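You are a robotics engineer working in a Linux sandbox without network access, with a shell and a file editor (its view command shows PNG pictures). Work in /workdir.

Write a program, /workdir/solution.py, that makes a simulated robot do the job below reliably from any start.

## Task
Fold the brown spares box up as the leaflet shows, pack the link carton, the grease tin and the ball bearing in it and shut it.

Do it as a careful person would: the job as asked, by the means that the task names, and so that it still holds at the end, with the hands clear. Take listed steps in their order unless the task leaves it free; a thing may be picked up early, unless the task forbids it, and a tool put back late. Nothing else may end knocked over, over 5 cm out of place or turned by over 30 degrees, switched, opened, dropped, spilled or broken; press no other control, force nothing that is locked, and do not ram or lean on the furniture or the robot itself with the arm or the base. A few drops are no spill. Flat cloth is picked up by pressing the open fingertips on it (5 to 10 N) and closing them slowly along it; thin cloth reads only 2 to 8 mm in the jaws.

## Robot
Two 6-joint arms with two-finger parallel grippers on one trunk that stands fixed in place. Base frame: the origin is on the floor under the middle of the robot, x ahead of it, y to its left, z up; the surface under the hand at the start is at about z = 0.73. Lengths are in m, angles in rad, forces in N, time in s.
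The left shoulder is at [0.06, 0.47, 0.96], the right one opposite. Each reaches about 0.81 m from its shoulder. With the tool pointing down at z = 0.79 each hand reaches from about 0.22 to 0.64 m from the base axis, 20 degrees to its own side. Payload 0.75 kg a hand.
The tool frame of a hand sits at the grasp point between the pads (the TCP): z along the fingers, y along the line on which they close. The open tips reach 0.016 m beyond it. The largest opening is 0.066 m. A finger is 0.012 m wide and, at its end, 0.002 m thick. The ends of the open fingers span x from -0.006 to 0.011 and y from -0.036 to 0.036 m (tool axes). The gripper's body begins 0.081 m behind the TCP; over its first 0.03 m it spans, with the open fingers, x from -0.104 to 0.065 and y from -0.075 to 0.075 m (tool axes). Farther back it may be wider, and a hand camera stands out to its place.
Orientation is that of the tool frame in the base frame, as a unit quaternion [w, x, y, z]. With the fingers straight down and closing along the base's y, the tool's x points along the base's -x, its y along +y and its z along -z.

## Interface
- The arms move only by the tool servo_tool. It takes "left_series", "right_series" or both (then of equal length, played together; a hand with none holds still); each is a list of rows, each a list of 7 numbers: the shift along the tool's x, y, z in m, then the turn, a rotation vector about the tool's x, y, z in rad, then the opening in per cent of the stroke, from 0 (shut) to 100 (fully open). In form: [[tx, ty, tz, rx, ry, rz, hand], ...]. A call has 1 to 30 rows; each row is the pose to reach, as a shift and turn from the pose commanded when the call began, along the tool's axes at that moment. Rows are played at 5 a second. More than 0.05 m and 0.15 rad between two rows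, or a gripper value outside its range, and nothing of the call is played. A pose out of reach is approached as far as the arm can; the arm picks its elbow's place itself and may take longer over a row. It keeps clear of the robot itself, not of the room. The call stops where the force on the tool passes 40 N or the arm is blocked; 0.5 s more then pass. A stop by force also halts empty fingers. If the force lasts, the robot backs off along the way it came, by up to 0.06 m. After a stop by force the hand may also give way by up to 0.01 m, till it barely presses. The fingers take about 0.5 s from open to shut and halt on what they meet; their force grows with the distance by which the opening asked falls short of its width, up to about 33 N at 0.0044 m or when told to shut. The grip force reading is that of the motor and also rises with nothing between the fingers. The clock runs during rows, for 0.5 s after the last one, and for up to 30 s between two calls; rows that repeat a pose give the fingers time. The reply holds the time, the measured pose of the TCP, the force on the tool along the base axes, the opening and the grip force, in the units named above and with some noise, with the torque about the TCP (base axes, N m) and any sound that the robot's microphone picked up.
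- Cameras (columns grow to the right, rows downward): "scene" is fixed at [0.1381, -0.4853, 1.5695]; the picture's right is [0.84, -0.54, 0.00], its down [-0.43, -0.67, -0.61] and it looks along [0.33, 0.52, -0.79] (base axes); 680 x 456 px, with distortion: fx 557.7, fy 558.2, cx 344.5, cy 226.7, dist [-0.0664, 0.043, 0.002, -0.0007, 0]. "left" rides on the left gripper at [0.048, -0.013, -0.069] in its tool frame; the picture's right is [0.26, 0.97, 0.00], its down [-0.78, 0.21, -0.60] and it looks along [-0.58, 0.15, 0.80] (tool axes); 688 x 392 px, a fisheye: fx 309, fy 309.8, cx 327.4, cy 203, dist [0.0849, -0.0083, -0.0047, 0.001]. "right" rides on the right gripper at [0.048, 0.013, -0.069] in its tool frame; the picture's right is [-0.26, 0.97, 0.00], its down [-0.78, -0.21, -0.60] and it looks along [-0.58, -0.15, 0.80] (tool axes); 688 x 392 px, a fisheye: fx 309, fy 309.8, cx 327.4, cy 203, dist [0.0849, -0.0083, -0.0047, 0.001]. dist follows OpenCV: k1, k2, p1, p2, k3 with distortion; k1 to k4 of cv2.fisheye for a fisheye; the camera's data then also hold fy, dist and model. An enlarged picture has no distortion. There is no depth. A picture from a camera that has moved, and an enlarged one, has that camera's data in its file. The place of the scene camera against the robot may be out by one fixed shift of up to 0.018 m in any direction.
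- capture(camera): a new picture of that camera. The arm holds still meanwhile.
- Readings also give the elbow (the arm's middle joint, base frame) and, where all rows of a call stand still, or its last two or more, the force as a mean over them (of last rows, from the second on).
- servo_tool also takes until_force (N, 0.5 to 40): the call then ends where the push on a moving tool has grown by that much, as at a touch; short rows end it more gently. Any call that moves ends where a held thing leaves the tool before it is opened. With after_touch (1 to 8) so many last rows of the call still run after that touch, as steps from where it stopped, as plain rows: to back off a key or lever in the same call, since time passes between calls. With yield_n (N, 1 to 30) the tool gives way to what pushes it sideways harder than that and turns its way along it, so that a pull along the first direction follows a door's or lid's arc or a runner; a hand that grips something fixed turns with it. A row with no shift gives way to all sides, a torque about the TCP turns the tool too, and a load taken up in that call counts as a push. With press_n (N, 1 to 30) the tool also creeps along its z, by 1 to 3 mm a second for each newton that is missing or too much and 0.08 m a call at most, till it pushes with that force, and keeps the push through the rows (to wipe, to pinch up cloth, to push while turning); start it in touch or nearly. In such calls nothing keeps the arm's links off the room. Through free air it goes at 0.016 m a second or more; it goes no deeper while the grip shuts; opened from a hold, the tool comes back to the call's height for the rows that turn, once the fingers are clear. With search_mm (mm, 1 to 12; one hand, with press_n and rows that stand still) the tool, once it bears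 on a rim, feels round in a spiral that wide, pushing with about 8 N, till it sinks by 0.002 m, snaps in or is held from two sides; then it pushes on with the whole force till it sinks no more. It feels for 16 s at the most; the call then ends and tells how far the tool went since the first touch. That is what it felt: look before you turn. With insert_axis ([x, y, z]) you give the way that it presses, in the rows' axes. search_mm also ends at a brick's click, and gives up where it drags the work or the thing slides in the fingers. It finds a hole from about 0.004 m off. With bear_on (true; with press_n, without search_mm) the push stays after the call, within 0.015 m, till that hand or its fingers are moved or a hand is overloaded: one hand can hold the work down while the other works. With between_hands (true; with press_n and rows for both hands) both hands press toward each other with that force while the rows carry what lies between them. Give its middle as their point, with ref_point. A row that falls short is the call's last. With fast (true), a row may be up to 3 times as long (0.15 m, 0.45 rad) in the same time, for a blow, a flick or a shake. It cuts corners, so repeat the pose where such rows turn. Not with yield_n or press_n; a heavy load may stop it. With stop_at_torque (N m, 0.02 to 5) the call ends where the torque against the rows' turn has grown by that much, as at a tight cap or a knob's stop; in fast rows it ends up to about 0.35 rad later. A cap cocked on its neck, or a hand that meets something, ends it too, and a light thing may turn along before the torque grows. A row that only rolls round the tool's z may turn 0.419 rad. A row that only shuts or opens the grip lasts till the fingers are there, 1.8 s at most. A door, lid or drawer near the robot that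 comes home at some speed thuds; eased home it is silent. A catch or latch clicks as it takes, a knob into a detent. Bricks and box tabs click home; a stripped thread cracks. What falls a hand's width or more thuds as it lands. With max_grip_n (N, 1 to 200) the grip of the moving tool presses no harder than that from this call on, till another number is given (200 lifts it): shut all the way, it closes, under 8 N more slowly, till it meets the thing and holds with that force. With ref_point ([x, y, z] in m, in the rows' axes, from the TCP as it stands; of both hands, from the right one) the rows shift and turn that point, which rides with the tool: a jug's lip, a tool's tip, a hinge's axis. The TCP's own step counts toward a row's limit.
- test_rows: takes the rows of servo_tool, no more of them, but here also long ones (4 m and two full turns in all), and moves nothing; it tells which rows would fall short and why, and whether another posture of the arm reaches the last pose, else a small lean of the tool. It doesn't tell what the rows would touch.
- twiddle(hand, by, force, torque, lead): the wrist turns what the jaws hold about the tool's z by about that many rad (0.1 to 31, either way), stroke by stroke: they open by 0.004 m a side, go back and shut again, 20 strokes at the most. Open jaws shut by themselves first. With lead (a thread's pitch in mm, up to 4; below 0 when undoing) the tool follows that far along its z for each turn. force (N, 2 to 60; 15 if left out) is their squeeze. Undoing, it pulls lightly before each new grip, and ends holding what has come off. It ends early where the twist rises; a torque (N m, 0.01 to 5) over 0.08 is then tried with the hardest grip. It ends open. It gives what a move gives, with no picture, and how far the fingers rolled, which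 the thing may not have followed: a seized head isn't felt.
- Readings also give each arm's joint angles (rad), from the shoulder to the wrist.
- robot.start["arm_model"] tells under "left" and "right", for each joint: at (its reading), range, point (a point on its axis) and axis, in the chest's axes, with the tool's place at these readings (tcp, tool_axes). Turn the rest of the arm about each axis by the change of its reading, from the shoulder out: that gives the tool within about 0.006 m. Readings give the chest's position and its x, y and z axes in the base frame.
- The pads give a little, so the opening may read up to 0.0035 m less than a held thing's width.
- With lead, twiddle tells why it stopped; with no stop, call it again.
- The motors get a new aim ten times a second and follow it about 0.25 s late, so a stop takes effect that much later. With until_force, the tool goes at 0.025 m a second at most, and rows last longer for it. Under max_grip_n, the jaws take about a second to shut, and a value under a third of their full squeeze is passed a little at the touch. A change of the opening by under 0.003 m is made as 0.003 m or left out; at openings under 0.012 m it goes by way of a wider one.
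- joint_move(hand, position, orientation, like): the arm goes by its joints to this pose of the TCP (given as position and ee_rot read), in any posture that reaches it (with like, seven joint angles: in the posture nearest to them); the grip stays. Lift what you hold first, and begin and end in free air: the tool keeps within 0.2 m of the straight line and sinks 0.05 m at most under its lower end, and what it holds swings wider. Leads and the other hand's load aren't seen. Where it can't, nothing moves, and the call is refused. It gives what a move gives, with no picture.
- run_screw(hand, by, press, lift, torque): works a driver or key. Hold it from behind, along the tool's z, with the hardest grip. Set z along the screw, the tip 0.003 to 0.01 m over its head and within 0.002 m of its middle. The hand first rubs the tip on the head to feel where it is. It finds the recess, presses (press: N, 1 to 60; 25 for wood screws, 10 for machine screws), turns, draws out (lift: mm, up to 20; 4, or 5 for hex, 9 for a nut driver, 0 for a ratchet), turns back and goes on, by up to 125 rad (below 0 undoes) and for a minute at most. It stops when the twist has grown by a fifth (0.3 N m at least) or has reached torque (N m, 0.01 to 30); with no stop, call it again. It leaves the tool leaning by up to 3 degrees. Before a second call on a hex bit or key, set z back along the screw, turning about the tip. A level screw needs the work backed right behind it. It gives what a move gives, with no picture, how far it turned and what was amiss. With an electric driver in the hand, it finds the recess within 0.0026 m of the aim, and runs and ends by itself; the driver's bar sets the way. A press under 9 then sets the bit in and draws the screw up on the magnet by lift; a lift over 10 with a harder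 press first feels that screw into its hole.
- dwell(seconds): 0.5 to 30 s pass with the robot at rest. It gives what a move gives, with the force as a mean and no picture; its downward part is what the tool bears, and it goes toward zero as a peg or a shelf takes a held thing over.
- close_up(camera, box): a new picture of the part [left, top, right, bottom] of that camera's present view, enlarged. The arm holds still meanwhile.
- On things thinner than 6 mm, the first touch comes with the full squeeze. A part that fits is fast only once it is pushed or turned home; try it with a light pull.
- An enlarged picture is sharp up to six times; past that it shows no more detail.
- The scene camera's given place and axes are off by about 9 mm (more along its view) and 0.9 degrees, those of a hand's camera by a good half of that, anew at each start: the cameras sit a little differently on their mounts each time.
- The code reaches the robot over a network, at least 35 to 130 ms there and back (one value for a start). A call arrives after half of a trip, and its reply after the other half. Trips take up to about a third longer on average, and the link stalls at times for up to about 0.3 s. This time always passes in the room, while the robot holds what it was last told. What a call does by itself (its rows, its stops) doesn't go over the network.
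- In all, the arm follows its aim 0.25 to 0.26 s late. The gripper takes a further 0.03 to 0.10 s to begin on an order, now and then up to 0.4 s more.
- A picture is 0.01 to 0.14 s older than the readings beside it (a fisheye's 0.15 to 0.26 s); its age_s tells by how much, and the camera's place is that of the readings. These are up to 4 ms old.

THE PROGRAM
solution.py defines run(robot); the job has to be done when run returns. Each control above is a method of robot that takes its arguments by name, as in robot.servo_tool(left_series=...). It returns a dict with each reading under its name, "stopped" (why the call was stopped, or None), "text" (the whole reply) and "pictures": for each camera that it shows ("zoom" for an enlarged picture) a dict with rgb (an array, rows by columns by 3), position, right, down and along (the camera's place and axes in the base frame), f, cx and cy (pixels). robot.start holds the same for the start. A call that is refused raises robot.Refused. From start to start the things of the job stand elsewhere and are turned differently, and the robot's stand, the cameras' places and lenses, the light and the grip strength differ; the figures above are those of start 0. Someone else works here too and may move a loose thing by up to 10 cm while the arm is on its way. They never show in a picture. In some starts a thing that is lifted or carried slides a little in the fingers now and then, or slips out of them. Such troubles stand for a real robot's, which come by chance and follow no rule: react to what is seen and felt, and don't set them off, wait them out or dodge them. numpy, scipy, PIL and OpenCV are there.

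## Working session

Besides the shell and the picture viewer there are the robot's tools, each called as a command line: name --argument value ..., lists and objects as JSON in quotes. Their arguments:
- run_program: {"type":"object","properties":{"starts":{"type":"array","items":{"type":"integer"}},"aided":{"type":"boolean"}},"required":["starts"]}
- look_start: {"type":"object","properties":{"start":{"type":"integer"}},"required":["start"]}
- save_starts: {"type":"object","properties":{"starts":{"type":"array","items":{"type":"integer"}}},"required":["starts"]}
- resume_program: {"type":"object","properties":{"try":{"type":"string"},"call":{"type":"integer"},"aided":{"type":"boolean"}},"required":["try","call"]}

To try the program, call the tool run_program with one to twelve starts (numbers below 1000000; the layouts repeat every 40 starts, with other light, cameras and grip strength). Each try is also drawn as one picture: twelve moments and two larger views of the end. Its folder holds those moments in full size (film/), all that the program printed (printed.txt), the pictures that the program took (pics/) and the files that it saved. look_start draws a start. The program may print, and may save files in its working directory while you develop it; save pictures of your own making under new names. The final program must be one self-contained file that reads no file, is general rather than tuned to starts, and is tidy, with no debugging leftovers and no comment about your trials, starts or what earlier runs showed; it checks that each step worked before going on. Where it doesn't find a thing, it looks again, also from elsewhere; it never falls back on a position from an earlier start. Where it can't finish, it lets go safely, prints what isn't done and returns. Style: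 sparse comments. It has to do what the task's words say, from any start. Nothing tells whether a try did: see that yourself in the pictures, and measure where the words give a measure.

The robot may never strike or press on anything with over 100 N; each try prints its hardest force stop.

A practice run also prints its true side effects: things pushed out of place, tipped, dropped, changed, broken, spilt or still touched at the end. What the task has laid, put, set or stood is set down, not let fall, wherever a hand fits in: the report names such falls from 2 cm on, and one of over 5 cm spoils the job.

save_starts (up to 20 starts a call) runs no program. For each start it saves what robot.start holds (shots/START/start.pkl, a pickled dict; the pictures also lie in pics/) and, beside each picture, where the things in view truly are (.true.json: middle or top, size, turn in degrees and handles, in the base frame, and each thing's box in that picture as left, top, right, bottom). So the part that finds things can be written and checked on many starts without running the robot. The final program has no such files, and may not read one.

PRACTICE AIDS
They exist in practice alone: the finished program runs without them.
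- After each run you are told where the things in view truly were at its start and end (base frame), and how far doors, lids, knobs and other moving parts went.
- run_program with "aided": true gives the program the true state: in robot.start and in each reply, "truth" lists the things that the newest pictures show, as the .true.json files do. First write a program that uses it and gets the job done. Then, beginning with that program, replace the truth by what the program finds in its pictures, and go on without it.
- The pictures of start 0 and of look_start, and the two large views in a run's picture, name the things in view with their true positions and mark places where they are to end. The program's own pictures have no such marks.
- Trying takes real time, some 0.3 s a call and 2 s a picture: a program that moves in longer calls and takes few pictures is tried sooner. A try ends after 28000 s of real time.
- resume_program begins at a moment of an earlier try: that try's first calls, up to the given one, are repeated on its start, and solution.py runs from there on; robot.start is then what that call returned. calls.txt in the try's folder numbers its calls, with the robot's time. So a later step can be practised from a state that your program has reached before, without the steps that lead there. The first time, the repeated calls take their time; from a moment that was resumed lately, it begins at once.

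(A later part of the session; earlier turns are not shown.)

```bash
cd /workdir; cat dev/rig.py dev/moves.py
```

```text
HANDS = ('left', 'right')
STROKE = 0.066
DOWN = np.array([0.0, 0.0, -1.0])
STIFFNESS = np.array([68.0, 240.0, 220.0, 60.0, 130.0, 30.0])
SAG = np.array([0, 2.23, 2.5, 10.7, 6.3, 0]) / 1000
PLAY = np.array([4.8, 3.0, 5.7, 2.7, 2.4, 5.4]) / 1000
DRAG = np.array([0, 1.14, 0.7, 0, 0, 0]) / 1000


class Trouble(Exception):
    pass


def stride(A, B, step, turn):
    return max(np.linalg.norm(A[:3, 3] - B[:3, 3]) / step, np.linalg.norm(rotvec(A[:3, :3].T @ B[:3, :3])) / turn)


def subdivide(rows, sizes):
    counts = np.maximum(np.ceil(sizes - 0.02), 1)
    return [(blend(A, B, s), a + (b - a) * s, e + (f - e) * s)
            for (A, a, e), (B, b, f), n in zip(rows, rows[1:], counts) for s in np.arange(1, n + 1) / n]


class Arm:
    """Turns true poses of a hand into the poses that its readings and orders use, and back."""

    def __init__(self, start, hand):
        self.hand = hand
        self.chain = Chain(start, hand)
        self.offset, self.lean, self.trim = np.zeros((3, 6))
        self.mount, self.lens = MOUNT[hand], Camera(start['pictures'][hand])
        self.read(start)
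        self.resume(start)
        self.grip, self.gentle = self.gap, False

    def read(self, reply):
        h = self.hand
        self.q = self.chain.solve(read_pose(reply, h), np.array(reply[h + '_joint angles'])[self.chain.used])[0]
        self.gap = reply[h + '_finger_gap']
        self.force = np.array(reply[h + '_force'])

    def resume(self, reply):
        self.cmd, self.goal, self.push, self.adrift = read_pose(reply, self.hand), self.pose(), np.zeros(3), True

    def pose(self):
        return self.chain.forward(self.q + self.offset)[0]

    def orders(self, rows):
        """For rows of true pose, opening and push: what to ask of the soft joints, with a lead for their sag and friction."""
        out, lean, cmd = [], self.lean, self.cmd
        q = last = self.q + self.offset
        for T, gap, push in rows:
            q, miss = self.chain.solve(T, q)
            if miss > 0.004:
                raise Trouble(f'the {self.hand} hand cannot reach {T[:3, 3].round(3)}')
            torque, weight = self.chain.jacobian(q)[1][:3].T @ push, self.chain.weight(q)
            want = q + torque / STIFFNESS
            lean = np.clip(lean + (want - last) / 0.002, -1, 1)
            q_cmd = want - self.offset + self.trim - SAG * weight + lean * (PLAY + DRAG * np.abs(weight - torque))
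            before, cmd = cmd, self.chain.forward(q_cmd)[0]
            size = max(stride(before, cmd, 0.047, 0.142), np.abs(want - last).max() / 0.17)
            out.append(dict(cmd=cmd, lean=lean, goal=T, grip=gap, push=push, size=size))
            last = want
        return out


class Rig:
    clicks = 0

    def __init__(self, robot):
        self.robot = robot
        self.arms = {h: Arm(robot.start, h) for h in HANDS}
        self.reply = robot.start

    def listen(self, reply):
        self.clicks += sum(line.count('click') for line in reply['text'].splitlines() if line.startswith('heard'))
        return reply

    def take(self, reply):
        self.reply = self.listen(reply)
        for arm in self.arms.values():
            arm.read(reply)

    def anchor(self, hand):
        """Gives the present order once more in absolute terms, so that later shifts count from a known pose."""
        arm = self.arms[hand]
        x, y, z, w = Rot.from_matrix(arm.cmd[:3, :3]).as_quat().tolist()
        self.take(self.robot.joint_move(hand=hand, position=arm.cmd[:3, 3].tolist(), orientation=[w, x, y, z],
                                        like=self.reply[hand + '_joint angles']))
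        arm.adrift = False

    def grip_limit(self, hands, grip):
        """A limit on the grip is lifted only once the jaws have let go: told to shut, they would squeeze in full."""
        arms = [self.arms[h] for h in hands]
        if not grip and not any(arm.gentle and arm.grip > 0 for arm in arms):
            return {}
        for arm in arms:
            arm.gentle = bool(grip)
        return dict(max_grip_n=grip or 200)

    def play(self, paths, step=0.025, turn=0.1, hold=0, grip=None, carrying=False):
        """Moves the hands through equally long lists of (true pose, opening in m, push in N)."""
        rows = {}
        for h, path in paths.items():
            rows[h] = [(self.arms[h].goal, self.arms[h].grip, self.arms[h].push)]
            for T, gap, push in path:
                rows[h].append((T, rows[h][-1][1] if gap is None else gap, np.zeros(3) if push is None else np.array(push, float)))
        sizes = [[max(stride(A, B, step, turn), 0.1) + np.linalg.norm(f - e) / 6 for (A, _, e), (B, _, f) in zip(r, r[1:])] for r in rows.values()]
        rows = {h: subdivide(r, np.max(sizes, 0)) + r[-1:] * hold for h, r in rows.items()}
        while rows[h]:
            sizes = np.max([[o['size'] for o in self.arms[h].orders(r)] for h, r in rows.items()], 0)
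            rows = {h: subdivide([(self.arms[h].goal, self.arms[h].grip, self.arms[h].push)] + r, sizes) for h, r in rows.items()}
            orders = {h: self.arms[h].orders(r[:30]) for h, r in rows.items()}
            series = {}
            for h in paths:
                steps = [(inv(self.arms[h].cmd) @ o['cmd'], o['grip']) for o in orders[h]]
                series[h + '_series'] = [[*D[:3, 3].tolist(), *rotvec(D[:3, :3]).tolist(), float(np.clip(100 * gap / STROKE, 0, 100))]
                                         for D, gap in steps]
            reply = self.robot.servo_tool(**series, **self.grip_limit(paths, grip))
            short = re.search(r'.*out of reach.*', reply['text'])
            stop = reply['stopped'] or (short[0] if short else '')
            row = re.search(r'row (\d+)', stop)
            done = min(int(row[1]), len(orders[h])) if row else len(orders[h])
            self.take(reply)
            for h in paths:
                vars(self.arms[h]).update(orders[h][done - 1])
                if stop:
                    self.arms[h].resume(reply)
            if stop and (carrying or 'left the tool' not in stop):
                raise Trouble(stop)
            rows = {h: r[min(done, len(r) - bool(stop)):] for h, r in rows.items()}

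    def move(self, hand, *goals, gap=None, push=None, **options):
        self.play({hand: [g if isinstance(g, tuple) else (g, gap, push) for g in goals]}, **options)

    def settle(self, hand, T, gap=None, tolerance=0.0015, tries=2, **options):
        """Goes to a pose in free air and takes out what the arm lags."""
        arm = self.arms[hand]
        self.move(hand, T, gap=gap, **options)
        for _ in range(tries):
            if np.linalg.norm(T[:3, 3] - arm.pose()[:3, 3]) < tolerance:
                break
            arm.trim = arm.trim + 0.6 * (arm.chain.solve(T, arm.q)[0] - arm.q - arm.offset)
            self.move(hand, T)

    def hand_picture(self, hand):
        cam, arm = Camera(self.listen(self.robot.capture(camera=hand))['pictures'][hand]), self.arms[hand]
        cam.T, cam.hidden = arm.pose() @ arm.mount, finger_shadow(cam, arm.mount, arm.gap)
        return cam
AX, AY = np.array([1.0, 0.0, 0.0]), np.array([0.0, 1.0, 0.0])
WRIST, REACH = 0.216, 0.555
FRICTION = 0.42
ACROSS = {'left': AX, 'right': -AX}


def stance(close, tilt=0.0, lean=0.0):
    """Tool axes that close along close, with the hand tilted to its camera's side and then leant toward close."""
    R = axes(DOWN, close)
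    return rot(np.cross(UP, close), lean) @ rot(np.cross(UP, R[:, 0]), tilt) @ R


def fingertip(R, k, gap):
    """From the TCP to the middle of finger k's end (0: between the fingers), at the height of its lower corner."""
    return R @ [0.0033, k * gap / 2, TIP] - UP * 0.00485 * abs(R[2, 0])


class Hands(Rig):
    """Moves that are given in mm in the box's frame."""
    holder = None

    def at(self, p, R, k=0, gap=0.0):
        return self.box @ frame(R, np.asarray(p, float) / 1000 - fingertip(R, k, gap))

    def tip(self, hand, k=0):
        T = inv(self.box) @ self.arms[hand].pose()
        return (T[:3, 3] + fingertip(T[:3, :3], k, self.arms[hand].gap)) * 1000

    def force(self, f):
        return self.box[:3, :3] @ np.asarray(f, float)

    def above(self, hand, T, height):
        """A pose raised to this height over the table, and drawn in where the arm would be at full stretch."""
        T = frame(T[:3, :3], [*T[:2, 3], max(TABLE + height, T[2, 3])])
        d = apply(T, [0, 0, TIP - WRIST]) - self.arms[hand].chain.shoulder
        return frame(p=-unit(d * [1, 1, 0]) * max(np.linalg.norm(d) - 0.595, 0)) @ T

    def travel(self, hand, T, gap=None, height=0.11):
        """Up, across and down to a pose."""
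        arm = self.arms[hand]
        if np.linalg.norm(arm.goal[:2, 3] - T[:2, 3]) < 0.012:
            height = 0
        up, over = (self.above(hand, A, height) for A in (arm.goal, T))
        arm.trim = np.zeros(6)
        if arm.adrift:
            self.move(hand, up)
            self.anchor(hand)
        self.move(hand, (up, None, None), (over, gap, None), (T, gap, None), step=0.03, turn=0.12)

    def park(self, *hands):
        for hand in hands:
            if not np.allclose(self.arms[hand].goal, PARK[hand]):
                self.travel(hand, PARK[hand], STROKE, 0.16)

    def press(self, hand, T, force, gap=None):
        """Sets the fingertips down where T expects the surface, and bears on it."""
        arm = self.arms[hand]
        self.travel(hand, frame(p=UP * 0.025) @ T, gap)
        self.settle(hand, frame(p=UP * 0.007) @ T)
        self.move(hand, frame(p=DOWN * 0.002) @ T, step=0.005, hold=1)
        C = frame(T[:3, :3], arm.pose()[:3, 3])
        if force:
            self.move(hand, C, push=DOWN * force, hold=1)
        return C

    def lift_off(self, hand, by=0.02):
        arm = self.arms[hand]
        C = frame(arm.goal[:3, :3], arm.pose()[:3, 3])
        self.move(hand, C, frame(p=UP * by) @ C, step=0.012)

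    def let_go(self):
        """The holding hand leaves the box along its fingers."""
        if self.holder:
            hand, self.holder = self.holder[0], None
            self.lift_off(hand, 0.008)
            self.move(hand, self.arms[hand].goal @ frame(p=[0, 0, -0.03]), step=0.015)

    def back_off(self):
        """Both hands let go of whatever they touch."""
        holding, self.holder = self.holder and self.holder[0], None
        for hand in sorted(HANDS, key=lambda h: h == holding):
            arm = self.arms[hand]
            if arm.pose()[2, 3] < TABLE + 0.2:
                T = arm.pose()
                self.move(hand, T, gap=min(arm.gap + 0.012, STROKE), hold=2)
                self.move(hand, T @ frame(p=[0, 0, -0.04]), step=0.012)

    def attempt(self, act, *args):
        """Does something that may be stopped on the way; the next look tells what came of it."""
        try:
            act(*args)
        except (Trouble, self.robot.Refused) as trouble:
            self.note(f'TROUBLE {trouble}')
            self.back_off()

    def shove(self, jobs):
        """Slides what the fingertips bear on till they truly are there. jobs: for each hand, its goal and how hard it bears down."""
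        def miss(hand):
            return (jobs[hand][0] - self.arms[hand].pose())[:3, 3] * [1, 1, 0]

        aims = {h: goal for h, (goal, _) in jobs.items()}
        ways = {h: miss(h) / max(np.linalg.norm(miss(h)), 0.012) for h in jobs}
        for _ in range(3):
            self.play({h: [(aims[h], None, jobs[h][1] * (DOWN + FRICTION * ways[h]))] for h in jobs}, step=0.012, turn=0.04, hold=1)
            self.note('    shove miss ' + ' '.join(f'{(miss(h) * 1000).round()[:2]} F {self.arms[h].force}' for h in jobs))
            if all(miss(h) @ ways[h] < 0.003 for h in jobs):
                break
            aims = {h: frame(p=np.clip(miss(h), -0.015, 0.015)) @ aims[h] for h in jobs}

    def drag(self, goal):
        """Slides the box under the left fingertips. To turn it, the right hand has to help."""
        tilt = max(self.least_tilt('left', apply(B, [0, 0.175, 0]), AX, 16) for B in (self.box, goal))
        self.hold('left', (0, 175), stance(AX, tilt), 18, STROKE)
        left = self.holder
        if np.linalg.norm((goal - self.box)[:2, 3]) > 0.004:
            self.shove({'left': (planar(*goal[:2, 3], yaw_of(self.box)) @ inv(left[2]), 18)})
            self.follow()
        walled = 'front' not in self.loose
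        if abs(yaw_of(inv(goal) @ self.box)) > 2 and (walled or self.angles['bend'] < 40):
            if walled:
                self.grip_front()
            elif self.angles['side-'] < 30:
                spot = apply(self.box, [0, -0.105, 0])
                close = np.cross(self.arms['right'].chain.shoulder - spot, UP)
                self.hold('right', (0, -105), self.box[:3, :3].T @ stance(close, self.least_tilt('right', spot, close)), 18)
            else:
                self.hold('right', (0, -50), stance(-AX, 42), 18)
            self.shove({h: (goal @ inv(held), force) for h, force, held in (left, self.holder)})
            self.release_front() if walled else self.let_go()
            self.holder = left
            self.follow()
        self.let_go()

    def grip_front(self, x=-30):
        R = stance(AY, 35)
        self.travel('right', self.at([x, -83, 68], R), 0.035)
        self.settle('right', self.at([x, -83, 60], R))
        self.move('right', self.at([x, -83, 28], R), step=0.012, hold=1)
        self.move('right', self.arms['right'].goal, gap=0, hold=4, grip=20)
        self.holder = ('right', 4, inv(self.arms['right'].pose()) @ self.box)

    def release_front(self):
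        self.holder = None
        self.move('right', self.arms['right'].goal, gap=0.03, hold=1)
        clear = self.arms['right'].goal @ frame(p=[0, 0, -0.045])
        self.move('right', clear, frame(p=[0, -0.1, 0]) @ clear)

    def least_tilt(self, hand, p, close, least=0):
        d = self.arms[hand].chain.shoulder - p
        return next((t for t in range(least, 44, 2) if np.linalg.norm(d + stance(close, t)[:, 2] * WRIST) < REACH), 44)

    def follow(self):
        hand, _, held = self.holder
        B = self.arms[hand].pose() @ held
        self.box = planar(*B[:2, 3], yaw_of(B))

    def pry(self, close, hinge, out, length, tilt, top, dip=2.7):
        """Raises a flat panel: one finger bears on the card behind the crease, the other squeezes the edge, and the hand rolls."""
        arm, out = self.arms['left'], np.asarray(out, float)
        k = -int(np.sign(np.dot(close, out)))
        span = min(length + 19, 66) / 1000
        spot = np.r_[hinge, CARD] + (length + 3.5 - span * 1000) * out
        load = DOWN * 26 - self.force(out * 4)

        def pose(lean, gap):
            return self.at(spot, stance(close, tilt, k * lean), k, gap)

        self.press('left', pose(-dip, span), 0, span)
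        spot = self.tip('left', k)
        self.move('left', pose(-dip, span), push=load, hold=1)
        self.move('left', pose(-dip, span - 0.002), gap=0, push=load, hold=3, grip=9)
        self.move('left', *[pose(0.1 * i - dip, span - 0.0035) for i in range(1, 9)], gap=0, push=load)
        spot, held = self.tip('left', k), arm.gap
        for leans, pace in (((4, 10, 16), 0.015), (np.linspace(25, top, 3), 0.035)):
            if arm.gap * 1000 < length + 3:
                break
            self.move('left', *[pose(a, held - 0.001 * length * (a / 140) ** 2) for a in leans], gap=0, push=load, turn=pace)
        self.peek('rolled', 'left', -k, 0.16, [*(hinge + out[:2] * 20), 25])
        R, rest = arm.goal[:3, :3], apply(self.box, self.tip('left', k) / 1000)
        gaps = np.linspace(arm.gap, STROKE, 4)
        self.move('left', *[(frame(R, rest - fingertip(R, k, a)), b, load) for a, b in zip(gaps, np.minimum(gaps + 0.002, STROKE))], hold=2)
        self.peek('opened', 'left', -k, 0.16, [*(hinge + out[:2] * 20), 25])
        self.lift_off('left', 0.03)
        self.peek('lifted', 'left', -k, 0.16, [*(hinge + out[:2] * 20), 25])

    def against(self, name, angles, spot, R, k=0, gap=0.0, level=False):
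        """The pose in which finger k (0: both) just touches the outside of a panel, its tip level with a spot of it."""
        F = panel_frames(angles)[name]
        T = frame(R, apply(F, np.r_[spot, 0] / 1000) - R @ [0.0033, k * gap / 2, TIP])
        V = np.array([finger_hull(gap, side) for side in ([k] if k else [-1, 1])])
        s = np.linspace(0, 1, 40)[:, None, None, None]
        P = apply(inv(F) @ T, (V[:, :4] * (1 - s) + V[:, 4:8] * s).reshape(-1, 3))
        way = -unit(F[:3, 2] * [1, 1, not level])
        hull = ConvexHull(np.array(PANELS[name][3]) / 1000).equations
        faces = np.vstack([np.insert(hull, 2, 0, axis=1), [0, 0, -1, 0]])
        depth = -(P @ faces[:, :3].T + faces[:, 3])
        shift = (depth / np.maximum(faces[:, :3] @ F[:3, :3].T @ way, 1e-6))[depth[:, :-1].min(1) > 0].min(1).max()
        return self.box @ frame(p=shift * way) @ T

    def hold(self, hand, spot, R, force=20, gap=0.0):
        self.press(hand, self.at([*spot, CARD], R), force, gap)
        self.holder = (hand, force, inv(self.arms[hand].pose()) @ self.box)

    def work(self, hand, rows, **options):
        """Moves one hand through rows of (pose, opening, push) while the holding hand bears against the push."""
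        other, force, _ = self.holder
        stay = self.arms[other].goal
        self.play({hand: rows, other: [(stay, None, DOWN * force - (0 if f is None else f * [0.7, 0.7, 0])) for _, _, f in rows]}, **options)
        self.follow()
```

```bash
cd /workdir; cat dev/job.py dev/lid.py
```

```text
CREASE = 0.0016


class Job(Packer):
    def fold_up(self, name, along, R, gap, top, wait=0):
        """Over-bends a panel that already stands off the table. CREASE is a crease's torque per degree of the bend."""
        _, hinge, axis, outline, _ = PANELS[name]
        out = np.array([-axis[1], axis[0]])
        width = np.max((np.array(outline) - hinge) @ out)
        k, now = int(np.sign(R[:2, 1] @ out)), self.angles[name]

        def row(a, extra=0.7):
            spot = hinge + np.abs(axis) * along + out * (width - min(10 / np.sin(np.radians(min(a, 90))), 22))
            load = min(CREASE * a, 0.0034 * (a - now)) * 1000 / (width - 5) + extra * np.clip(a - 135, 0, 14)
            push = panel_frames({name: a})[name][:3, 2] * max(load, 0)
            return self.against(name, {name: a}, spot, R, k, gap, level=a < 90), gap, self.force(push)

        self.travel('left', frame(p=self.force([*out * 0.014, 0])) @ row(now)[0], gap)
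        self.work('left', [row(a) for a in np.linspace(now, min(top, 110), 7)], step=0.01)
        self.work('left', [row(a) for a in np.linspace(min(top, 120), top, 4)], step=0.008, hold=1)
        if wait:
            self.take(self.robot.dwell(seconds=wait))
        self.peek('top', 'left', k, 0.35, (0, 0 if name[0] == 's' else 240, 20))
        self.work('left', [row(a, 0) for a in np.linspace(top - 20, top - 55, 3)] + [(row(top - 85)[0], gap, None)], step=0.014)

    def nudge(self, name):
        """Pushes a side that has sagged outward back upright."""
        s = 1 if name[-1] == '+' else -1

        def row(a, load):
            return self.against(name, {name: a}, (s * 120, 20), stance(AX, 30 if s > 0 else 15, 2 * s), s, 0.04), 0.04, self.force([-s * load, 0, 0])

        clear = row(self.angles[name] - 16, 0)
        self.travel('left', clear[0], 0.04)
        self.work('left', [row(91, 2)], step=0.008, hold=3)
        self.work('left', [clear], step=0.008)

    def fold_ear(self, hand, name, top=140):
        """A pad pushes the ear in near the floor, where it hardly leans on the side; then the shut fingers over-bend it."""
        s, end = (1 if name[-1] == '+' else -1), (1 if name[0] == 'b' else -1)
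        sense = int(ACROSS[hand][0])

        def row(a, load=1.0):
            angles = {**self.angles, name: a}
            late = np.clip((a - 40) / 50, 0, 1)
            R = stance(ACROSS[hand], 25 if hand == 'left' else 40, -sense * (2 + 14 * late * (s > 0)))
            gap = 0.03 * np.clip((115 - a) / 30, 0, 1)
            spot = (s * (95 + 10 * late), end * (127 - 4 * late))
            T = self.against(name, angles, spot, R, s * sense * (a < 85), gap, level=True)
            return T, gap, self.force(panel_frames(angles)[name][:3, 2] * load * np.clip((a - now) / 50, 0, 1.5))

        now = self.angles[name]
        self.travel(hand, frame(p=self.force([s * 0.012, 0, 0])) @ row(now)[0], 0.03)
        self.work(hand, [row(a) for a in np.linspace(now, top, 12)], step=0.012, hold=2)
        self.peek('top', hand)
        self.work(hand, [(row(a, 0)[0], 0.0, None) for a in (115, 90)], step=0.016)
        self.move(hand, frame(p=self.force([0, end * 0.02, 0])) @ self.arms[hand].goal)

    def pinch_ear(self, name, tilt=25):
        """One finger takes the ear round till it can be squeezed flat against its side."""
        s, R = (1 if name[-1] == "+" else -1), stance(AX, tilt)

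        def row(a):
            gap = (9 + 46 * np.sin(np.radians(a))) / 1000
            return self.against(name, {**self.angles, name: a}, (s * 100, 128), R, -s, gap, level=True), gap, None

        first = row(self.angles[name] - 12)
        self.travel('left', first[0], first[1])
        self.work('left', [row(a) for a in (85, 105, 125, 145)], step=0.012)
        self.work('left', [(self.at([s * 78, 41, 20], R), 0.0, None)], step=0.008, hold=8, grip=10)
        self.peek('pinched', 'left', 0, 0.3, (0, 80, 30))
        self.work('left', [row(a) for a in (145, 120, 100, 80)], step=0.014)

    def crease_inner(self, x=-28, tilt=0):
        """Bends the inner wall's two stiff creases while the front wall is held flat."""
        def row(bend, lean, gap, reach, load, pull):
            angles = dict(top=0.7 * bend, inner=0.3 * bend)
            T = self.against('inner', angles, (x, -reach), stance(AY, tilt, -lean), -1, gap)
            return T, gap, self.force(panel_frames(angles)['inner'][:3, :3] @ [0, -pull, load])

        self.hold('left', (12, -110), stance(AX, 42), 25)
        edge = on_panel('inner', 0, -190, self.angles, 0) * 1000
        R = stance(AY, tilt, -44)
        self.travel('right', self.at([x, edge[1] - 9, 12], R, -1, 0.06), 0.06)
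        self.settle('right', self.at([x, edge[1] - 7, 2.5], R, -1, 0.06))
        under = self.at([x, -170, 2.5], R, -1, 0.06), 0.06, None
        path = [(30, 48, 0.055, 159, 4, 0), (43, 48, 0.045, 160, 8, 4), (56, 48, 0.036, 161, 9, 5), (70, 48, 0.032, 162, 9, 5), (85, 48, 0.03, 163, 9, 5),
                (100, 48, 0.03, 164, 9, 5), (120, 48, 0.03, 166, 9, 5), (135, 48, 0.028, 168, 9, 5)]
        self.work('right', [under] + [row(*p) for p in path[:3]], step=0.008)
        self.peek('60', 'right', -1, 0.3, (0, -100, 30))
        self.work('right', [row(*p) for p in path[3:6]], step=0.008)
        self.peek('100', 'right', -1, 0.3, (0, -100, 30))
        self.work('right', [row(*p) for p in path[6:]], step=0.008, hold=2)
        self.peek('top', 'right', -1, 0.3, (0, -100, 30))
        self.work('right', [row(bend, 48, 0.03, 172, 0, 0) for bend in (110, 80, 55)], step=0.012)

    def lift_front(self, x=-10, tilt=20, top=76):
        """Takes the upright inner wall between the fingers and pulls the front wall off the table by it."""
        bend, inner = self.angles['bend'], self.angles['inner']

        def row(front, gap, load):
            slope = bend + front * (98 - bend) / top
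            angles = dict(front=front, top=slope - front - inner, inner=inner)
            p = on_panel('inner', x, -170, angles) * 1000
            return self.at(p, stance(AY, tilt, slope - 90)), gap, self.force(panel_frames(angles)['front'][:3, 2] * load)

        start = row(self.angles['front'], 0.03, 0)[0]
        self.travel('right', start @ frame(p=[0, 0, -0.035]), 0.03)
        self.work('right', [(start, 0.03, None)], step=0.012)
        self.work('right', [(start, 0.0, None)], hold=4, grip=20)
        self.work('right', [row(a, 0.0, 5) for a in np.linspace(10, top, 6)], step=0.008, hold=1)
        self.peek('lift', 'right', 0, 0.3, (0, -100, 30))
        self.work('right', [row(a, 0.0, 0) for a in (60, 38)], step=0.012)
        self.work('right', [row(38, 0.04, 0)], hold=1)
        self.move('right', row(38, 0.04, 0)[0] @ frame(p=[0, 0, -0.04]))

    def roll_in(self, x=-25, tilt=25):
        """The upper finger leans the inner wall over, the lower one stands the front up behind it; then they squeeze."""
        def row(front, slope, lean, spare, load):
            bend = slope - front
            angles = dict(front=front, top=min(0.8 * bend, 92), inner=max(0.2 * bend, bend - 92))
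            F, R = panel_frames(angles), stance(AY, tilt * (1 - lean / 48), -lean)
            tip = on_panel('inner', x, -178, angles, 0)
            wall = (apply(F['front'], [[x / 1000, y, 0] for y in np.linspace(-0.138, -0.09, 49)]) - tip) @ R
            gap = np.clip(-wall[wall[:, 2] < max(wall[0, 2] + 1e-4, 0), 1].min() + spare / 1000, 0, STROKE)
            return self.against('inner', angles, (x, -178), R, 1, gap), gap, self.force(load)

        front, slope = self.angles['front'], self.angles['front'] + self.angles['bend']
        first = row(front, slope, 48, 30, (0, 0, 0))
        self.clicks = 0
        self.travel('right', frame(p=self.force([0, -0.012, 0.012 * (slope > 130)])) @ first[0], first[1])
        start = [(front + 10, 122, 25, 1), (50, 140, 15, 2), (54, 154, 8, 3)]
        self.work('right', [first] + [row(max(f, front), max(a, slope), 48, spare, (0, 2, -down)) for f, a, spare, down in start], step=0.01)
        path = [(56, 157, 48, 0, (0, 3, -2)), (72, 159, 48, 0, (0, 4, -1)), (87, 163, 46, 0, (0, 5, 0)), (88, 178, 38, 0, (0, 4, -2)), (88, 195, 27, 0, (0, 4, -5)),
                (89, 215, 14, 0, (0, 3, -6)), (89, 238, 4, 0, (0, 3, -3)), (90, 258, 2, 0, (0, 3, 0)), (90, 270, 1, -2, (0, 3, 0))]
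        for f, a, *rest in path:
            self.work('right', [row(max(f, front), max(a, slope), *rest)], step=0.008, hold=1)
            if a in (163, 215, 270):
                self.peek(str((f, a)), 'right', 1, 0.3, (0, -80, 40))

    def straddle_wall(self, x=-25, tilt=25):
        """Takes the rolled wall between the fingers afresh."""
        R = stance(AY, tilt, -1)
        self.travel('right', self.at([x, -91, 66], R, -1, 0.045), 0.045)
        self.work('right', [(self.at([x, -91, 21], R, -1, 0.045), 0.045, None), (self.at([x, -88, 21], R, -1, 0.008), 0.008, None)], step=0.008, hold=1)

    def seat_wall(self, tilt=25):
        """Rocks the squeezed wall, so that the inner one slides down and its tabs find their slots."""
        low = self.tip('right', -1)
        for lean in (1, 6, 11, 4, -3, -8, -13, -16):
            T = self.at([low[0], -88, low[2]], stance(AY, tilt, -lean), -1, self.arms['right'].gap)
            self.work('right', [(T, 0.0, self.force([0, 0, 4 * min(lean, 0) / 5]))], hold=2, turn=0.04)
            if self.clicks >= 2:
                break
        self.work('right', [(T, 0.025, None)], hold=2)
        self.move('right', T @ frame(p=[0, 0, -0.06]))
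        self.peek('out', 'right', 1, 0.3, (0, -80, 40))

    def press_wall(self):
        """Presses the rolled wall down over each tab, and then square."""
        for x, force in ((-45, 15), (45, 15), (0, 29)):
            self.press('right', self.at([x, -81, 53], stance(AY, 25)), force, 0.0)
            self.lift_off('right')
class Lid(Job):
    def lift_lid(self, top=56):
        """Takes the flap between the fingers and pulls the back wall and the lid off the table by it."""
        def row(rise, gap, load=0.0):
            flap = min(self.angles['flap'], 104 - rise)
            angles = dict(back=0.85 * rise, lid=0.15 * rise, flap=flap)
            p = on_panel('flap', 0, 322, angles) * 1000
            return self.at(p, stance(AY, 10, 90 - rise - flap)), gap, self.force(panel_frames(angles)['lid'][:3, 2] * load)

        self.travel('left', row(0, 0.03)[0] @ frame(p=[0, 0, -0.035]), 0.03)
        self.work('left', [row(0, 0.03)], step=0.012, hold=1)
        self.work('left', [row(0, 0)], hold=4, grip=12)
        self.work('left', [row(a, 0, 1.5) for a in np.linspace(8, top, 6)], step=0.012, hold=2)
        self.peek('lifted', 'left', 0, 0.45, (0, 120, 60))
        self.work('left', [row(a, 0) for a in np.linspace(top - 10, 24, 3)], step=0.015)
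        self.work('left', [row(22, 0.03)], hold=1)
        self.move('left', self.arms['left'].goal @ frame(p=[0, 0, -0.04]))

    def lid_row(self, rise, load=1.5, gap=0.04):
        back = min(0.72 * rise, 90)
        angles = dict(back=back, lid=rise - back)
        R = stance(AX, np.interp(rise, (20, 50, 130, 165, 180), (60, 66, 60, 50, 43)))
        T = self.against('lid', angles, (0, np.interp(rise, (20, 60, 125, 150), (280, 262, 250, 228))), R, 0, gap)
        return T, gap, self.force(panel_frames(angles)['lid'][:3, 2] * load)

    def swing_lid(self):
        """Gets under the raised lid and carries it over, till it leans on the fingers above the box."""
        rise = np.clip(self.angles['back'] + self.angles['lid'], 16, 115)
        first = self.lid_row(rise, 0)
        self.travel('left', frame(p=self.force([0, 0.05, 0])) @ first[0], 0.04)
        self.work('left', [first] + [self.lid_row(r) for r in (28, 38, 50, 60, 75, 90, 105, 122) if r > rise], step=0.015, hold=1)
        self.peek('122', 'left', 0, 0.45, (0, 60, 60))
        self.release_front()
        self.move('left', self.lid_row(138), self.lid_row(152), step=0.01, hold=1)

    def tuck(self):
        """One right finger keeps the lid down, the other bends the springy flap in; the left hand stands behind the box."""
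        def tips(gape, flap):
            angles = dict(back=90, lid=90 - gape, flap=flap)
            return on_panel('lid', 0, 272, angles, 0) * 1000, on_panel('flap', 0, 321, angles, 0) * 1000

        def row(upper, lower, load=0.0, down=1.5):
            _, y, z = upper - lower
            gap = np.hypot(y, z) / 1000
            return self.at(lower, stance(AY, 0, -np.degrees(np.arctan2(z, y))), -1, gap), gap, self.force([0, load, -down])

        def both(*path, **options):
            self.play({'right': [row(*tips(gape, flap), load) for gape, flap, load in path],
                       'left': [(stop, 0.05, self.force([0, -load, 0])) for _, _, load in path]}, step=0.005, turn=0.06, hold=1, **options)

        now = self.angles['flap']
        first = row(*tips(28, now - 10))
        self.travel('right', frame(p=UP * 0.02) @ first[0], first[1], 0.16)
        self.move('right', row(*tips(23, now)), step=0.008, hold=1)
        self.peek('engaged', 'right', 0, 0.3, (0, -20, 60))
        stop = self.against('back', dict(back=90), (0, 126), stance(AX, 48), 0, 0.05)
        self.move('left', frame(p=self.force([0, 0.02, 0.02])) @ self.arms['left'].goal, frame(p=self.force([0, 0.025, 0.045])) @ stop,
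                  frame(p=self.force([0, 0.02, 0])) @ stop, gap=0.05)
        self.move('left', stop, step=0.008, hold=1)
        self.peek('behind', 'left', 0, 0.3, (0, -20, 60))
        load = 2.5
        both((21, 85, 1.5), (19, 100, 2), (18, 112, load))
        for _ in range(4):
            short = self.tip('left')[1] - self.tip('right', -1)[1] - (91.3 - tips(18, 112)[1][1])
            self.peek(f'short {short:.1f}', 'right', -1, 0.3, (0, -20, 60))
            if short < 2:
                break
            load += min(0.5 * short, 2.5)
            both((18, 112, load))
        both((13, 108, load), (9.5, 104, load))
        self.peek('tuck', 'right', -1, 0.3, (0, -20, 60))
        rest = np.array([0, -86, 57])
        self.play({'right': [row(tips(gape, 90)[0], rest, 0, 3) for gape in (7, 0)], 'left': [(stop, None, None)] * 2}, step=0.005, turn=0.06, hold=2)
        self.peek('shut', 'right', 1, 0.3, (0, -20, 60))
```

```bash
cd /workdir; cat dev/main.py dev/pack.py dev/eyes.py
```

```text
# Where the box stands for each stage so that both arms reach: y, and how y changes with the box's x.
PLACES = dict(prising=(0.16, 0.7), sides=(0.15, -0.3), front=(0.108, -0.75), packing=(-0.035, -0.3), lid=(-0.112, 0.9), wings=(-0.12, -0.3))
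SIGNS = {'-': -1, '+': 1}
# How each panel is prised up: closing direction, a point of its crease, the way out to its edge, its length, the hand's tilt and roll.
PRISING = {'bend': (AY, (0, -136.6), -AY, 53.4, 12, 36), 'flap': (AY, (0, 300), AY, 40, 0, 42),
           **{'side' + end: (AX, (81.5 * s, 0), s * AX, 50.1, 0, 42) for end, s in SIGNS.items()},
           **{'wing' + end: (AX, (77 * s, 235), s * AX, 41.6, 0, 42) for end, s in SIGNS.items()}}
WALLED = {'side-': 89, 'side+': 89, 'fear-': 90, 'fear+': 90, 'front': 89.5, 'bend': 179}


class Task(Lid):
    def survey(self, focus=0):
        """Takes the hands off the box and looks at it."""
        holding = self.holder and self.holder[0]
        self.attempt(self.park, *[h for h in HANDS if h != holding])
        self.attempt(self.let_go)
        self.look(focus)

    def insist(self, what, done, act, focus=0, tries=3):
        """Repeats a step till the pictures show that it has worked."""
        for attempt in range(tries):
            if done():
                return
            self.note(f'{what} #{attempt}')
            self.attempt(act, attempt)
            self.survey(focus)
        if not done():
            raise Trouble(f'could not {what}')

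    def place(self, stage, within=0.008, turn=3):
        y, slope = PLACES[stage]
        x = max(0.408, self.edges[0] + 0.078)
        goal = planar(x, y + slope * (x - 0.39), 0)

        def there():
            off = inv(goal) @ self.box
            return abs(off[0, 3]) < max(within, 0.01) and abs(off[1, 3]) < within and abs(yaw_of(off)) < turn

        self.insist('slide the box to its place', there, lambda _: self.drag(goal), 140 * (y < 0), 5)

    def prise(self, name):
        on_lid = name[0] in 'wf'

        def act(attempt):
            self.place('lid' if on_lid else 'prising', 0.012, 4)
            self.hoped = {name: 17 if name == 'bend' else 25}
            self.pry(*PRISING[name], (2.7, 3.1, 2.3)[attempt % 3])

        self.insist(f'prise up the {name}', lambda: self.angles[name] > (10 if name == 'bend' else 15), act, 160 * on_lid, 6)

    def least(self, kind):
        return min(self.angles[kind + end] for end in SIGNS)

    def begin(self):
        self.box = calibrate(self)
        self.angles, self.hoped, self.loose, self.things = hinges(dict.fromkeys(RANGES, 0.0)), {}, list(RANGES), {}
        self.edges = table_edges([self.overview(*view) for view in OVERVIEWS[1::-1]])
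        self.stow()
        self.survey()

    def raise_panels(self):
        self.place('prising')
        for name in ('bend', 'side-', 'side+'):
            self.prise(name)

    def fold_sides(self):
        for end, s in SIGNS.items():
            def act(attempt):
                self.prise('side' + end)
                self.place('sides', 0.016)
                self.hold('right', (-22 * s, -50), stance(-AX, 42), gap=STROKE)
                self.hoped = {'side' + end: 92, 'bear' + end: -38, 'fear' + end: -38}
                self.fold_up('side' + end, 20, stance(AX, 22 if s > 0 else 14, 8 * s), STROKE, min(154 + 4 * attempt, 162), 6)

            self.insist('fold a side up', lambda: self.angles['side' + end] > 84, act, tries=4)

    def fold_ears(self):
        def ears(hand, kind):
            for end in SIGNS:
                if self.angles[kind + end] < 55:
                    self.hoped.update({kind + end: 70, 'side' + end: self.angles['side' + end] - 7})
                    self.fold_ear(hand, kind + end)

        def back(_):
            self.place('sides', 0.016)
            self.hold('right', (0, -56), stance(-AX, 43), 18)
            ears('left', 'bear')

        def front(_):
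            self.place('front')
            self.hold('left', (0, 28), stance(AX, 38), 18)
            ears('right', 'fear')

        def upright(_):
            self.place('front', 0.014)
            self.hold('right', (0, -40), stance(-AX, 38), 18)
            for name in ('side-', 'side+'):
                if self.angles[name] < 86:
                    self.hoped[name] = 92
                    self.nudge(name)

        self.insist('fold the back ears in', lambda: self.least('bear') > 55, back, tries=4)
        self.insist('fold the front ears in', lambda: self.least('fear') > 55, front, tries=4)
        self.insist('set the sides upright', lambda: self.least('side') > 85, upright)

    def fold_front(self):
        def crease(_):
            self.prise('bend')
            self.place('front', 0.014)
            self.hoped = dict(bend=68)
            self.crease_inner()

        def lift(_):
            self.place('front', 0.012, 15)
            self.hold('left', (8, 20), stance(AX, 42), 25)
            self.hoped = {'front': 34, 'bend': 50, 'side-': 80, 'side+': 80}
            self.lift_front()

        def roll(_):
            self.place('front', 0.014, 15)
            self.hold('left', (8, 20), stance(AX, 42), 25)
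            self.hoped = WALLED
            self.roll_in() if self.angles['front'] < 75 else self.straddle_wall()
            self.seat_wall()
            self.press_wall()

        self.insist('crease the inner wall', lambda: self.angles['bend'] > 52, crease)
        self.insist('raise the front wall', lambda: self.angles['front'] > 15, lift)
        self.clicks = 0
        self.insist('roll the inner wall in', lambda: self.angles['front'] > 78 and self.clicks >= 2, roll, tries=4)
        self.angles = hinges({**self.angles, **WALLED})
        self.loose = [name for name in self.loose if name not in WALLED]

    def crease_ears(self):
        def pinch(_):
            self.place('front', 0.02, 6)
            self.grip_front()
            for name in ('bear-', 'bear+'):
                if self.angles[name] < 86:
                    self.hoped[name] = 91
                    self.pinch_ear(name)
            self.park('left')
            self.release_front()

        self.insist('crease the back ears', lambda: self.least('bear') > 86, pinch)

    def pack(self):
        def off_spot(name):
            return np.linalg.norm(apply(inv(self.box), self.things[name][:3, 3])[:2] * 1000 - THINGS[name]['spot'])

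        def inside(name):
            return np.abs(apply(inv(self.box), self.things[name][:3, 3])[:2]).max() < 0.075

        self.stow()
        self.survey()
        for _ in range(10):
            self.place('packing', 0.012)
            self.find_things(THINGS, any(map(inside, THINGS)))
            astray = [name for name in THINGS if inside(name) and off_spot(name) > 14]
            outside = [name for name in THINGS if not inside(name)]
            self.note(f'packing: astray {astray} outside {outside} ' + ' '.join(f'{off_spot(n):.0f}' for n in THINGS))
            if astray:
                self.attempt(self.rake, astray[0], apply(self.box, np.r_[THINGS[astray[0]]['spot'], 0] / 1000)[:2])
            elif outside:
                self.stow(outside)
                self.attempt(self.put_in, outside[0])
            else:
                return
            self.survey(60)
        raise Trouble('could not pack all three things')

    def raise_lid_panels(self):
        self.place('lid')
        for name in ('wing-', 'wing+', 'flap'):
            self.prise(name)

    def fold_lid_panels(self):
        for end, s in (('+', 1), ('-', -1)):
            def act(attempt):
                self.prise('wing' + end)
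                self.place('wings', 0.014)
                self.hold('right', (-25 * s, 173), stance(AX, -22), 20, 0.03)
                self.hoped = {'wing' + end: 102}
                self.fold_up('wing' + end, 254, stance(AX, 20 if s > 0 else 10, 7 * s), STROKE, min(166 + 3 * attempt, 172), 5)

            self.insist('fold a wing up', lambda: self.angles['wing' + end] > 95, act, 160, 4)

        def flap(attempt):
            self.prise('flap')
            self.place('wings', 0.014)
            self.hold('right', (0, 170), stance(AX, -23), 20, 0.045)
            self.hoped = dict(flap=66)
            self.fold_up('flap', 0, stance(AY, 0, 20), 0.04, 120 + 8 * attempt)

        self.insist('fold the flap up', lambda: self.angles['flap'] > 52, flap, 160)

    def shut(self):
        def rise():
            return self.angles['back'] + self.angles['lid']

        def act(_):
            if rise() < 8:
                self.place('wings', 0.014)
            self.grip_front()
            if rise() < 8:
                self.hoped = dict(back=13)
                self.lift_lid()
                self.look(160, ['left'])
            self.hoped = dict(back=90, lid=62)
            self.swing_lid()
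            self.look(0, ['right'])
            self.hoped = dict(back=89, lid=91)
            self.tuck()
            self.lift_off('right')
            self.move('left', frame(p=self.force([0, 0.03, 0])) @ self.arms['left'].goal)

        self.loose = ['back', 'lid']
        self.insist('shut the lid', lambda: rise() > 171, act, 60)

    STEPS = ('begin', 'raise_panels', 'fold_sides', 'fold_ears', 'fold_front', 'crease_ears', 'pack', 'raise_lid_panels', 'fold_lid_panels', 'shut')
def radius(name):
    return np.hypot(*THINGS[name]['size']) / 2 if name == CARTON else THINGS[name]['size'][0] / 2


def off_segment(p, a, b):
    t = np.clip((p - a) @ (b - a) / max((b - a) @ (b - a), 1e-9), 0, 1)
    return np.linalg.norm(p - a - np.multiply.outer(t, b - a), axis=-1)


def plan_rake(places, card, near, right):
    """The fewest straight slides, past the card and one another, that leave the things clear of the box's way and in easy reach."""
    names, r = list(places), [radius(n) for n in places]
    far, row = min(0.575, near + 0.29), max(right + 0.034, -0.24)
    xs = np.linspace(max(near + 0.045, 0.3), far - 0.012, 5)
    spots = np.array([*places.values(), *[(x, row) for x in xs], *[(x, y) for x in xs[::2] for y in (-0.14, -0.07)], (far + 0.06, row)])

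    def stowed(state):
        P = spots[list(state)]
        return all(P[i, 1] < max(row + 0.01, -0.205) and 0.275 < P[i, 0] < far and
                   all(np.linalg.norm(P[i] - P[j]) > r[i] + r[j] + 0.012 for j in range(i)) for i in range(len(P)))

    def passes(a, b, points, room):
        return off_segment(points, spots[a], spots[b]).min() >= min(room + 0.012, np.linalg.norm(points - spots[a], axis=1).min() - 0.002)

    queue, seen = [(0.0, tuple(range(len(names))), ())], set()
    while queue:
        cost, state, moves = heapq.heappop(queue)
        if state in seen:
            continue
        seen.add(state)
        if stowed(state):
            return [(names[i], spots[b]) for i, b in moves]
        for i, a in enumerate(state):
            for b in range(len(names), len(spots)):
                after = state[:i] + (b,) + state[i + 1:]
                if after not in seen and passes(a, b, card, r[i]) and all(passes(a, b, spots[[c]], r[i] + r[j]) for j, c in enumerate(state) if j != i):
                    heapq.heappush(queue, (cost + 0.3 + np.linalg.norm(spots[a] - spots[b]), after, moves + ((i, b),)))
    return None


# Points on the table, and the right hand camera's offset from them.
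OVERVIEWS = [((0.47, -0.2), (-0.06, -0.18, 0.29)), ((0.46, -0.24), (-0.18, -0.04, 0.28)), ((0.38, -0.04), (-0.1, -0.02, 0.3)),
             ((0.46, 0.0), (-0.06, -0.18, 0.29)), ((0.54, -0.04), (-0.18, -0.04, 0.28)), ((0.34, -0.08), (-0.1, -0.02, 0.3)),
             ((0.54, -0.2), (-0.18, -0.04, 0.28))]


class Packer(Eyes):
    def fingers_at(self, p, height, R):
        return frame(R, [*p[:2], TABLE + height] - fingertip(R, 0, 0))

    def overview(self, target, offset):
        self.travel('right', watch_pose(self.arms['right'], np.r_[target, TABLE + HEIGHT], offset), STROKE, 0.13)
        return self.hand_picture('right')

    def find_things(self, names, inside=False):
        """Looks from one place after another till all these things have been seen."""
        into_box = [(apply(self.box, [x, 0, 0])[:2], (-0.04, -0.08, 0.25)) for x in (0, 0.05)]
        found = {}
        for view in into_box + OVERVIEWS if inside else OVERVIEWS + into_box:
            cam = self.overview(*view)
            found.update({n: T for n in names if n not in found and (T := find_thing(cam, n, *self.edges)) is not None})
            if len(found) == len(names):
                self.things.update(found)
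                return
        raise Trouble('cannot find the ' + ' or the '.join(n for n in names if n not in found))

    def hover(self, name, stance_for):
        """Brings the open fingers over a thing and looks again. Gives its place and the stance, or None if it has moved."""
        T, R = self.things[name], stance_for(self.things[name])
        height = 0.075 if np.abs(apply(inv(self.box), T[:3, 3])[:2]).max() < 0.15 and self.angles['front'] > 12 else HEIGHT + 0.04
        self.travel('right', self.fingers_at(T[:3, 3], height, R) @ frame(p=[0.012, 0, 0]), STROKE, 0.085)
        seen = find_thing(self.hand_picture('right'), name, *self.edges)
        if seen is not None and np.linalg.norm((seen - T)[:2, 3]) < 0.012:
            return seen[:2, 3], stance_for(seen)
        return None

    def rake(self, name, goal):
        """Slides a thing over the table under two fingertips."""
        def tilted(T):
            close = np.cross(self.arms['right'].chain.shoulder - T[:3, 3], UP)
            return stance(close, max(self.least_tilt('right', p + UP * HEIGHT, close) for p in (T[:3, 3], np.r_[goal, TABLE])))

        if found := self.hover(name, tilted):
            start, R = found
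            C = self.press('right', self.fingers_at(start, HEIGHT, R), 5, 0.028)
            self.shove({'right': (frame(p=np.r_[goal - start, 0]) @ C, 6)})
            self.lift_off('right')

    def stow(self, names=tuple(THINGS)):
        """Slides the things out of the box's way and into easy reach."""
        for _ in range(10):
            self.find_things(names)
            card = apply(self.box, (placed_panels(np.eye(4), self.angles)[0, OWNER] @ SPOT[..., None])[:, :3, 0])[:, :2]
            plan = plan_rake({n: self.things[n][:2, 3] for n in names}, card, *self.edges)
            if not plan:
                return
            self.note(f'rake {plan[0][0]} {self.things[plan[0][0]][:2, 3].round(3)} {plan[0][1].round(2)}')
            self.attempt(self.rake, *plan[0])

    def holds(self, name):
        return abs(self.arms['right'].gap - THINGS[name]['size'][1]) < 0.005

    def carry(self, goal):
        """Takes what the right hand holds to a pose, just clear of the walls."""
        up, over, close = (frame(T[:3, :3], [*T[:2, 3], goal[2, 3] + z]) for T, z in ((self.arms['right'].goal, 0.066), (goal, 0.066), (goal, 0.024)))
        self.move('right', up, over, step=0.015, turn=0.07, carrying=True)
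        self.move('right', close, step=0.012, carrying=True)
        self.move('right', goal, step=0.006, hold=1, carrying=True)

    def put_in(self, name):
        arm, thing = self.arms['right'], THINGS[name]
        if found := self.hover(name, lambda T: stance(T[:3, 1] * np.sign(T[:3, 1] @ [-0.5, 0.87, 0]) if name == CARTON else AY, 12)):
            p, R = found
            source = self.fingers_at(p, 0.002, R)
            self.move('right', self.fingers_at(p, HEIGHT + 0.025, R))
            self.settle('right', self.fingers_at(p, HEIGHT + 0.008, R))
            self.move('right', source, step=0.008, hold=1)
            self.move('right', source, gap=0, hold=6, grip=thing['grip'])
            try:
                if self.holds(name):
                    self.carry(self.at([*thing['spot'], 4], stance(AY, 12)))
            except Trouble as trouble:
                self.note(f'CARRY {trouble}')
                if self.holds(name):
                    self.carry(source)
            self.move('right', arm.goal, gap=thing['size'][1] + 0.009, hold=2)
            self.move('right', self.above('right', arm.goal, 0.095), step=0.02)
def table_edges(cams):
    """How far the table top reaches toward the robot (x) and to its right (y)."""
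    x, y = np.arange(0.2, 0.62, 0.004), np.arange(-0.42, 0.2, 0.004)
    P = np.stack([*np.meshgrid(x, y, indexing='ij'), np.full((len(x), len(y)), TABLE)], -1)
    top = seen = 0
    for cam in cams:
        card, table = card_mask(cam.rgb)
        uv = cam.project(P)
        shown = in_picture(cam, uv) & (sample((cam.hidden | card).astype(np.float32), uv) < 0.5)
        top, seen = top + shown * sample(table.astype(np.float32), uv), seen + shown
    right = np.argmax(top[x > 0.38].sum(0) > 0.3 * seen[x > 0.38].sum(0) + 5)
    near = np.argmax(top[:, right + 3:].sum(1) > 0.6 * seen[:, right + 3:].sum(1) + 5)
    return x[near], y[right]


class Eyes(Hands):
    def watch(self, focus, hands):
        """Pictures of the box from both ends, and from different sides of its middle."""
        target = np.clip(apply(self.box, [0, focus / 1000, 0.02]), [0.37, -0.14, 0], [0.46, 0.24, 1])
        rows = {}
        for h in hands:
            arm, k = self.arms[h], 1 if h == 'left' else -1
            aside = -0.085 if len(hands) == 1 else -0.15 if k * target[1] < 0 else -0.01
            up = self.above(h, arm.goal, 0.13)
            arm.trim = np.zeros(6)
            if arm.adrift:
                self.move(h, up)
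                self.anchor(h)
            rows[h] = [(up, None, None), (watch_pose(arm, target, [aside, 0.22 * k, 0.25]), STROKE, None)]
        self.play(rows, step=0.035, turn=0.12, hold=1)
        cams = [self.hand_picture(h) for h in hands]
        if len(hands) == 2:
            self.play({h: [(PARK[h], STROKE, None)] for h in hands}, step=0.04, turn=0.12)
        return cams

    def look(self, focus=0, hands=HANDS):
        """Brings the box's place and angles up to date, with what the last step should have done as a second guess."""
        guesses = [self.angles] + [{**self.angles, **self.hoped}] * bool(self.hoped)
        self.hoped = {}
        for aim in (focus, focus + 40, focus - 60, focus + 100):
            box, angles, fit = fit_box(self.watch(aim, hands), self.box, guesses, self.loose)
            self.note(f'    fit {fit:.2f}')
            if fit > 0.55:
                near = stride(box, self.box, 0.04, 0.2) < 1
                self.box, self.angles = box, angles
                if self.holder:
                    self.holder = (*self.holder[:2], inv(self.arms[self.holder[0]].pose()) @ box)
                if near:
                    return
        raise Trouble('the box is not to be seen')
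```

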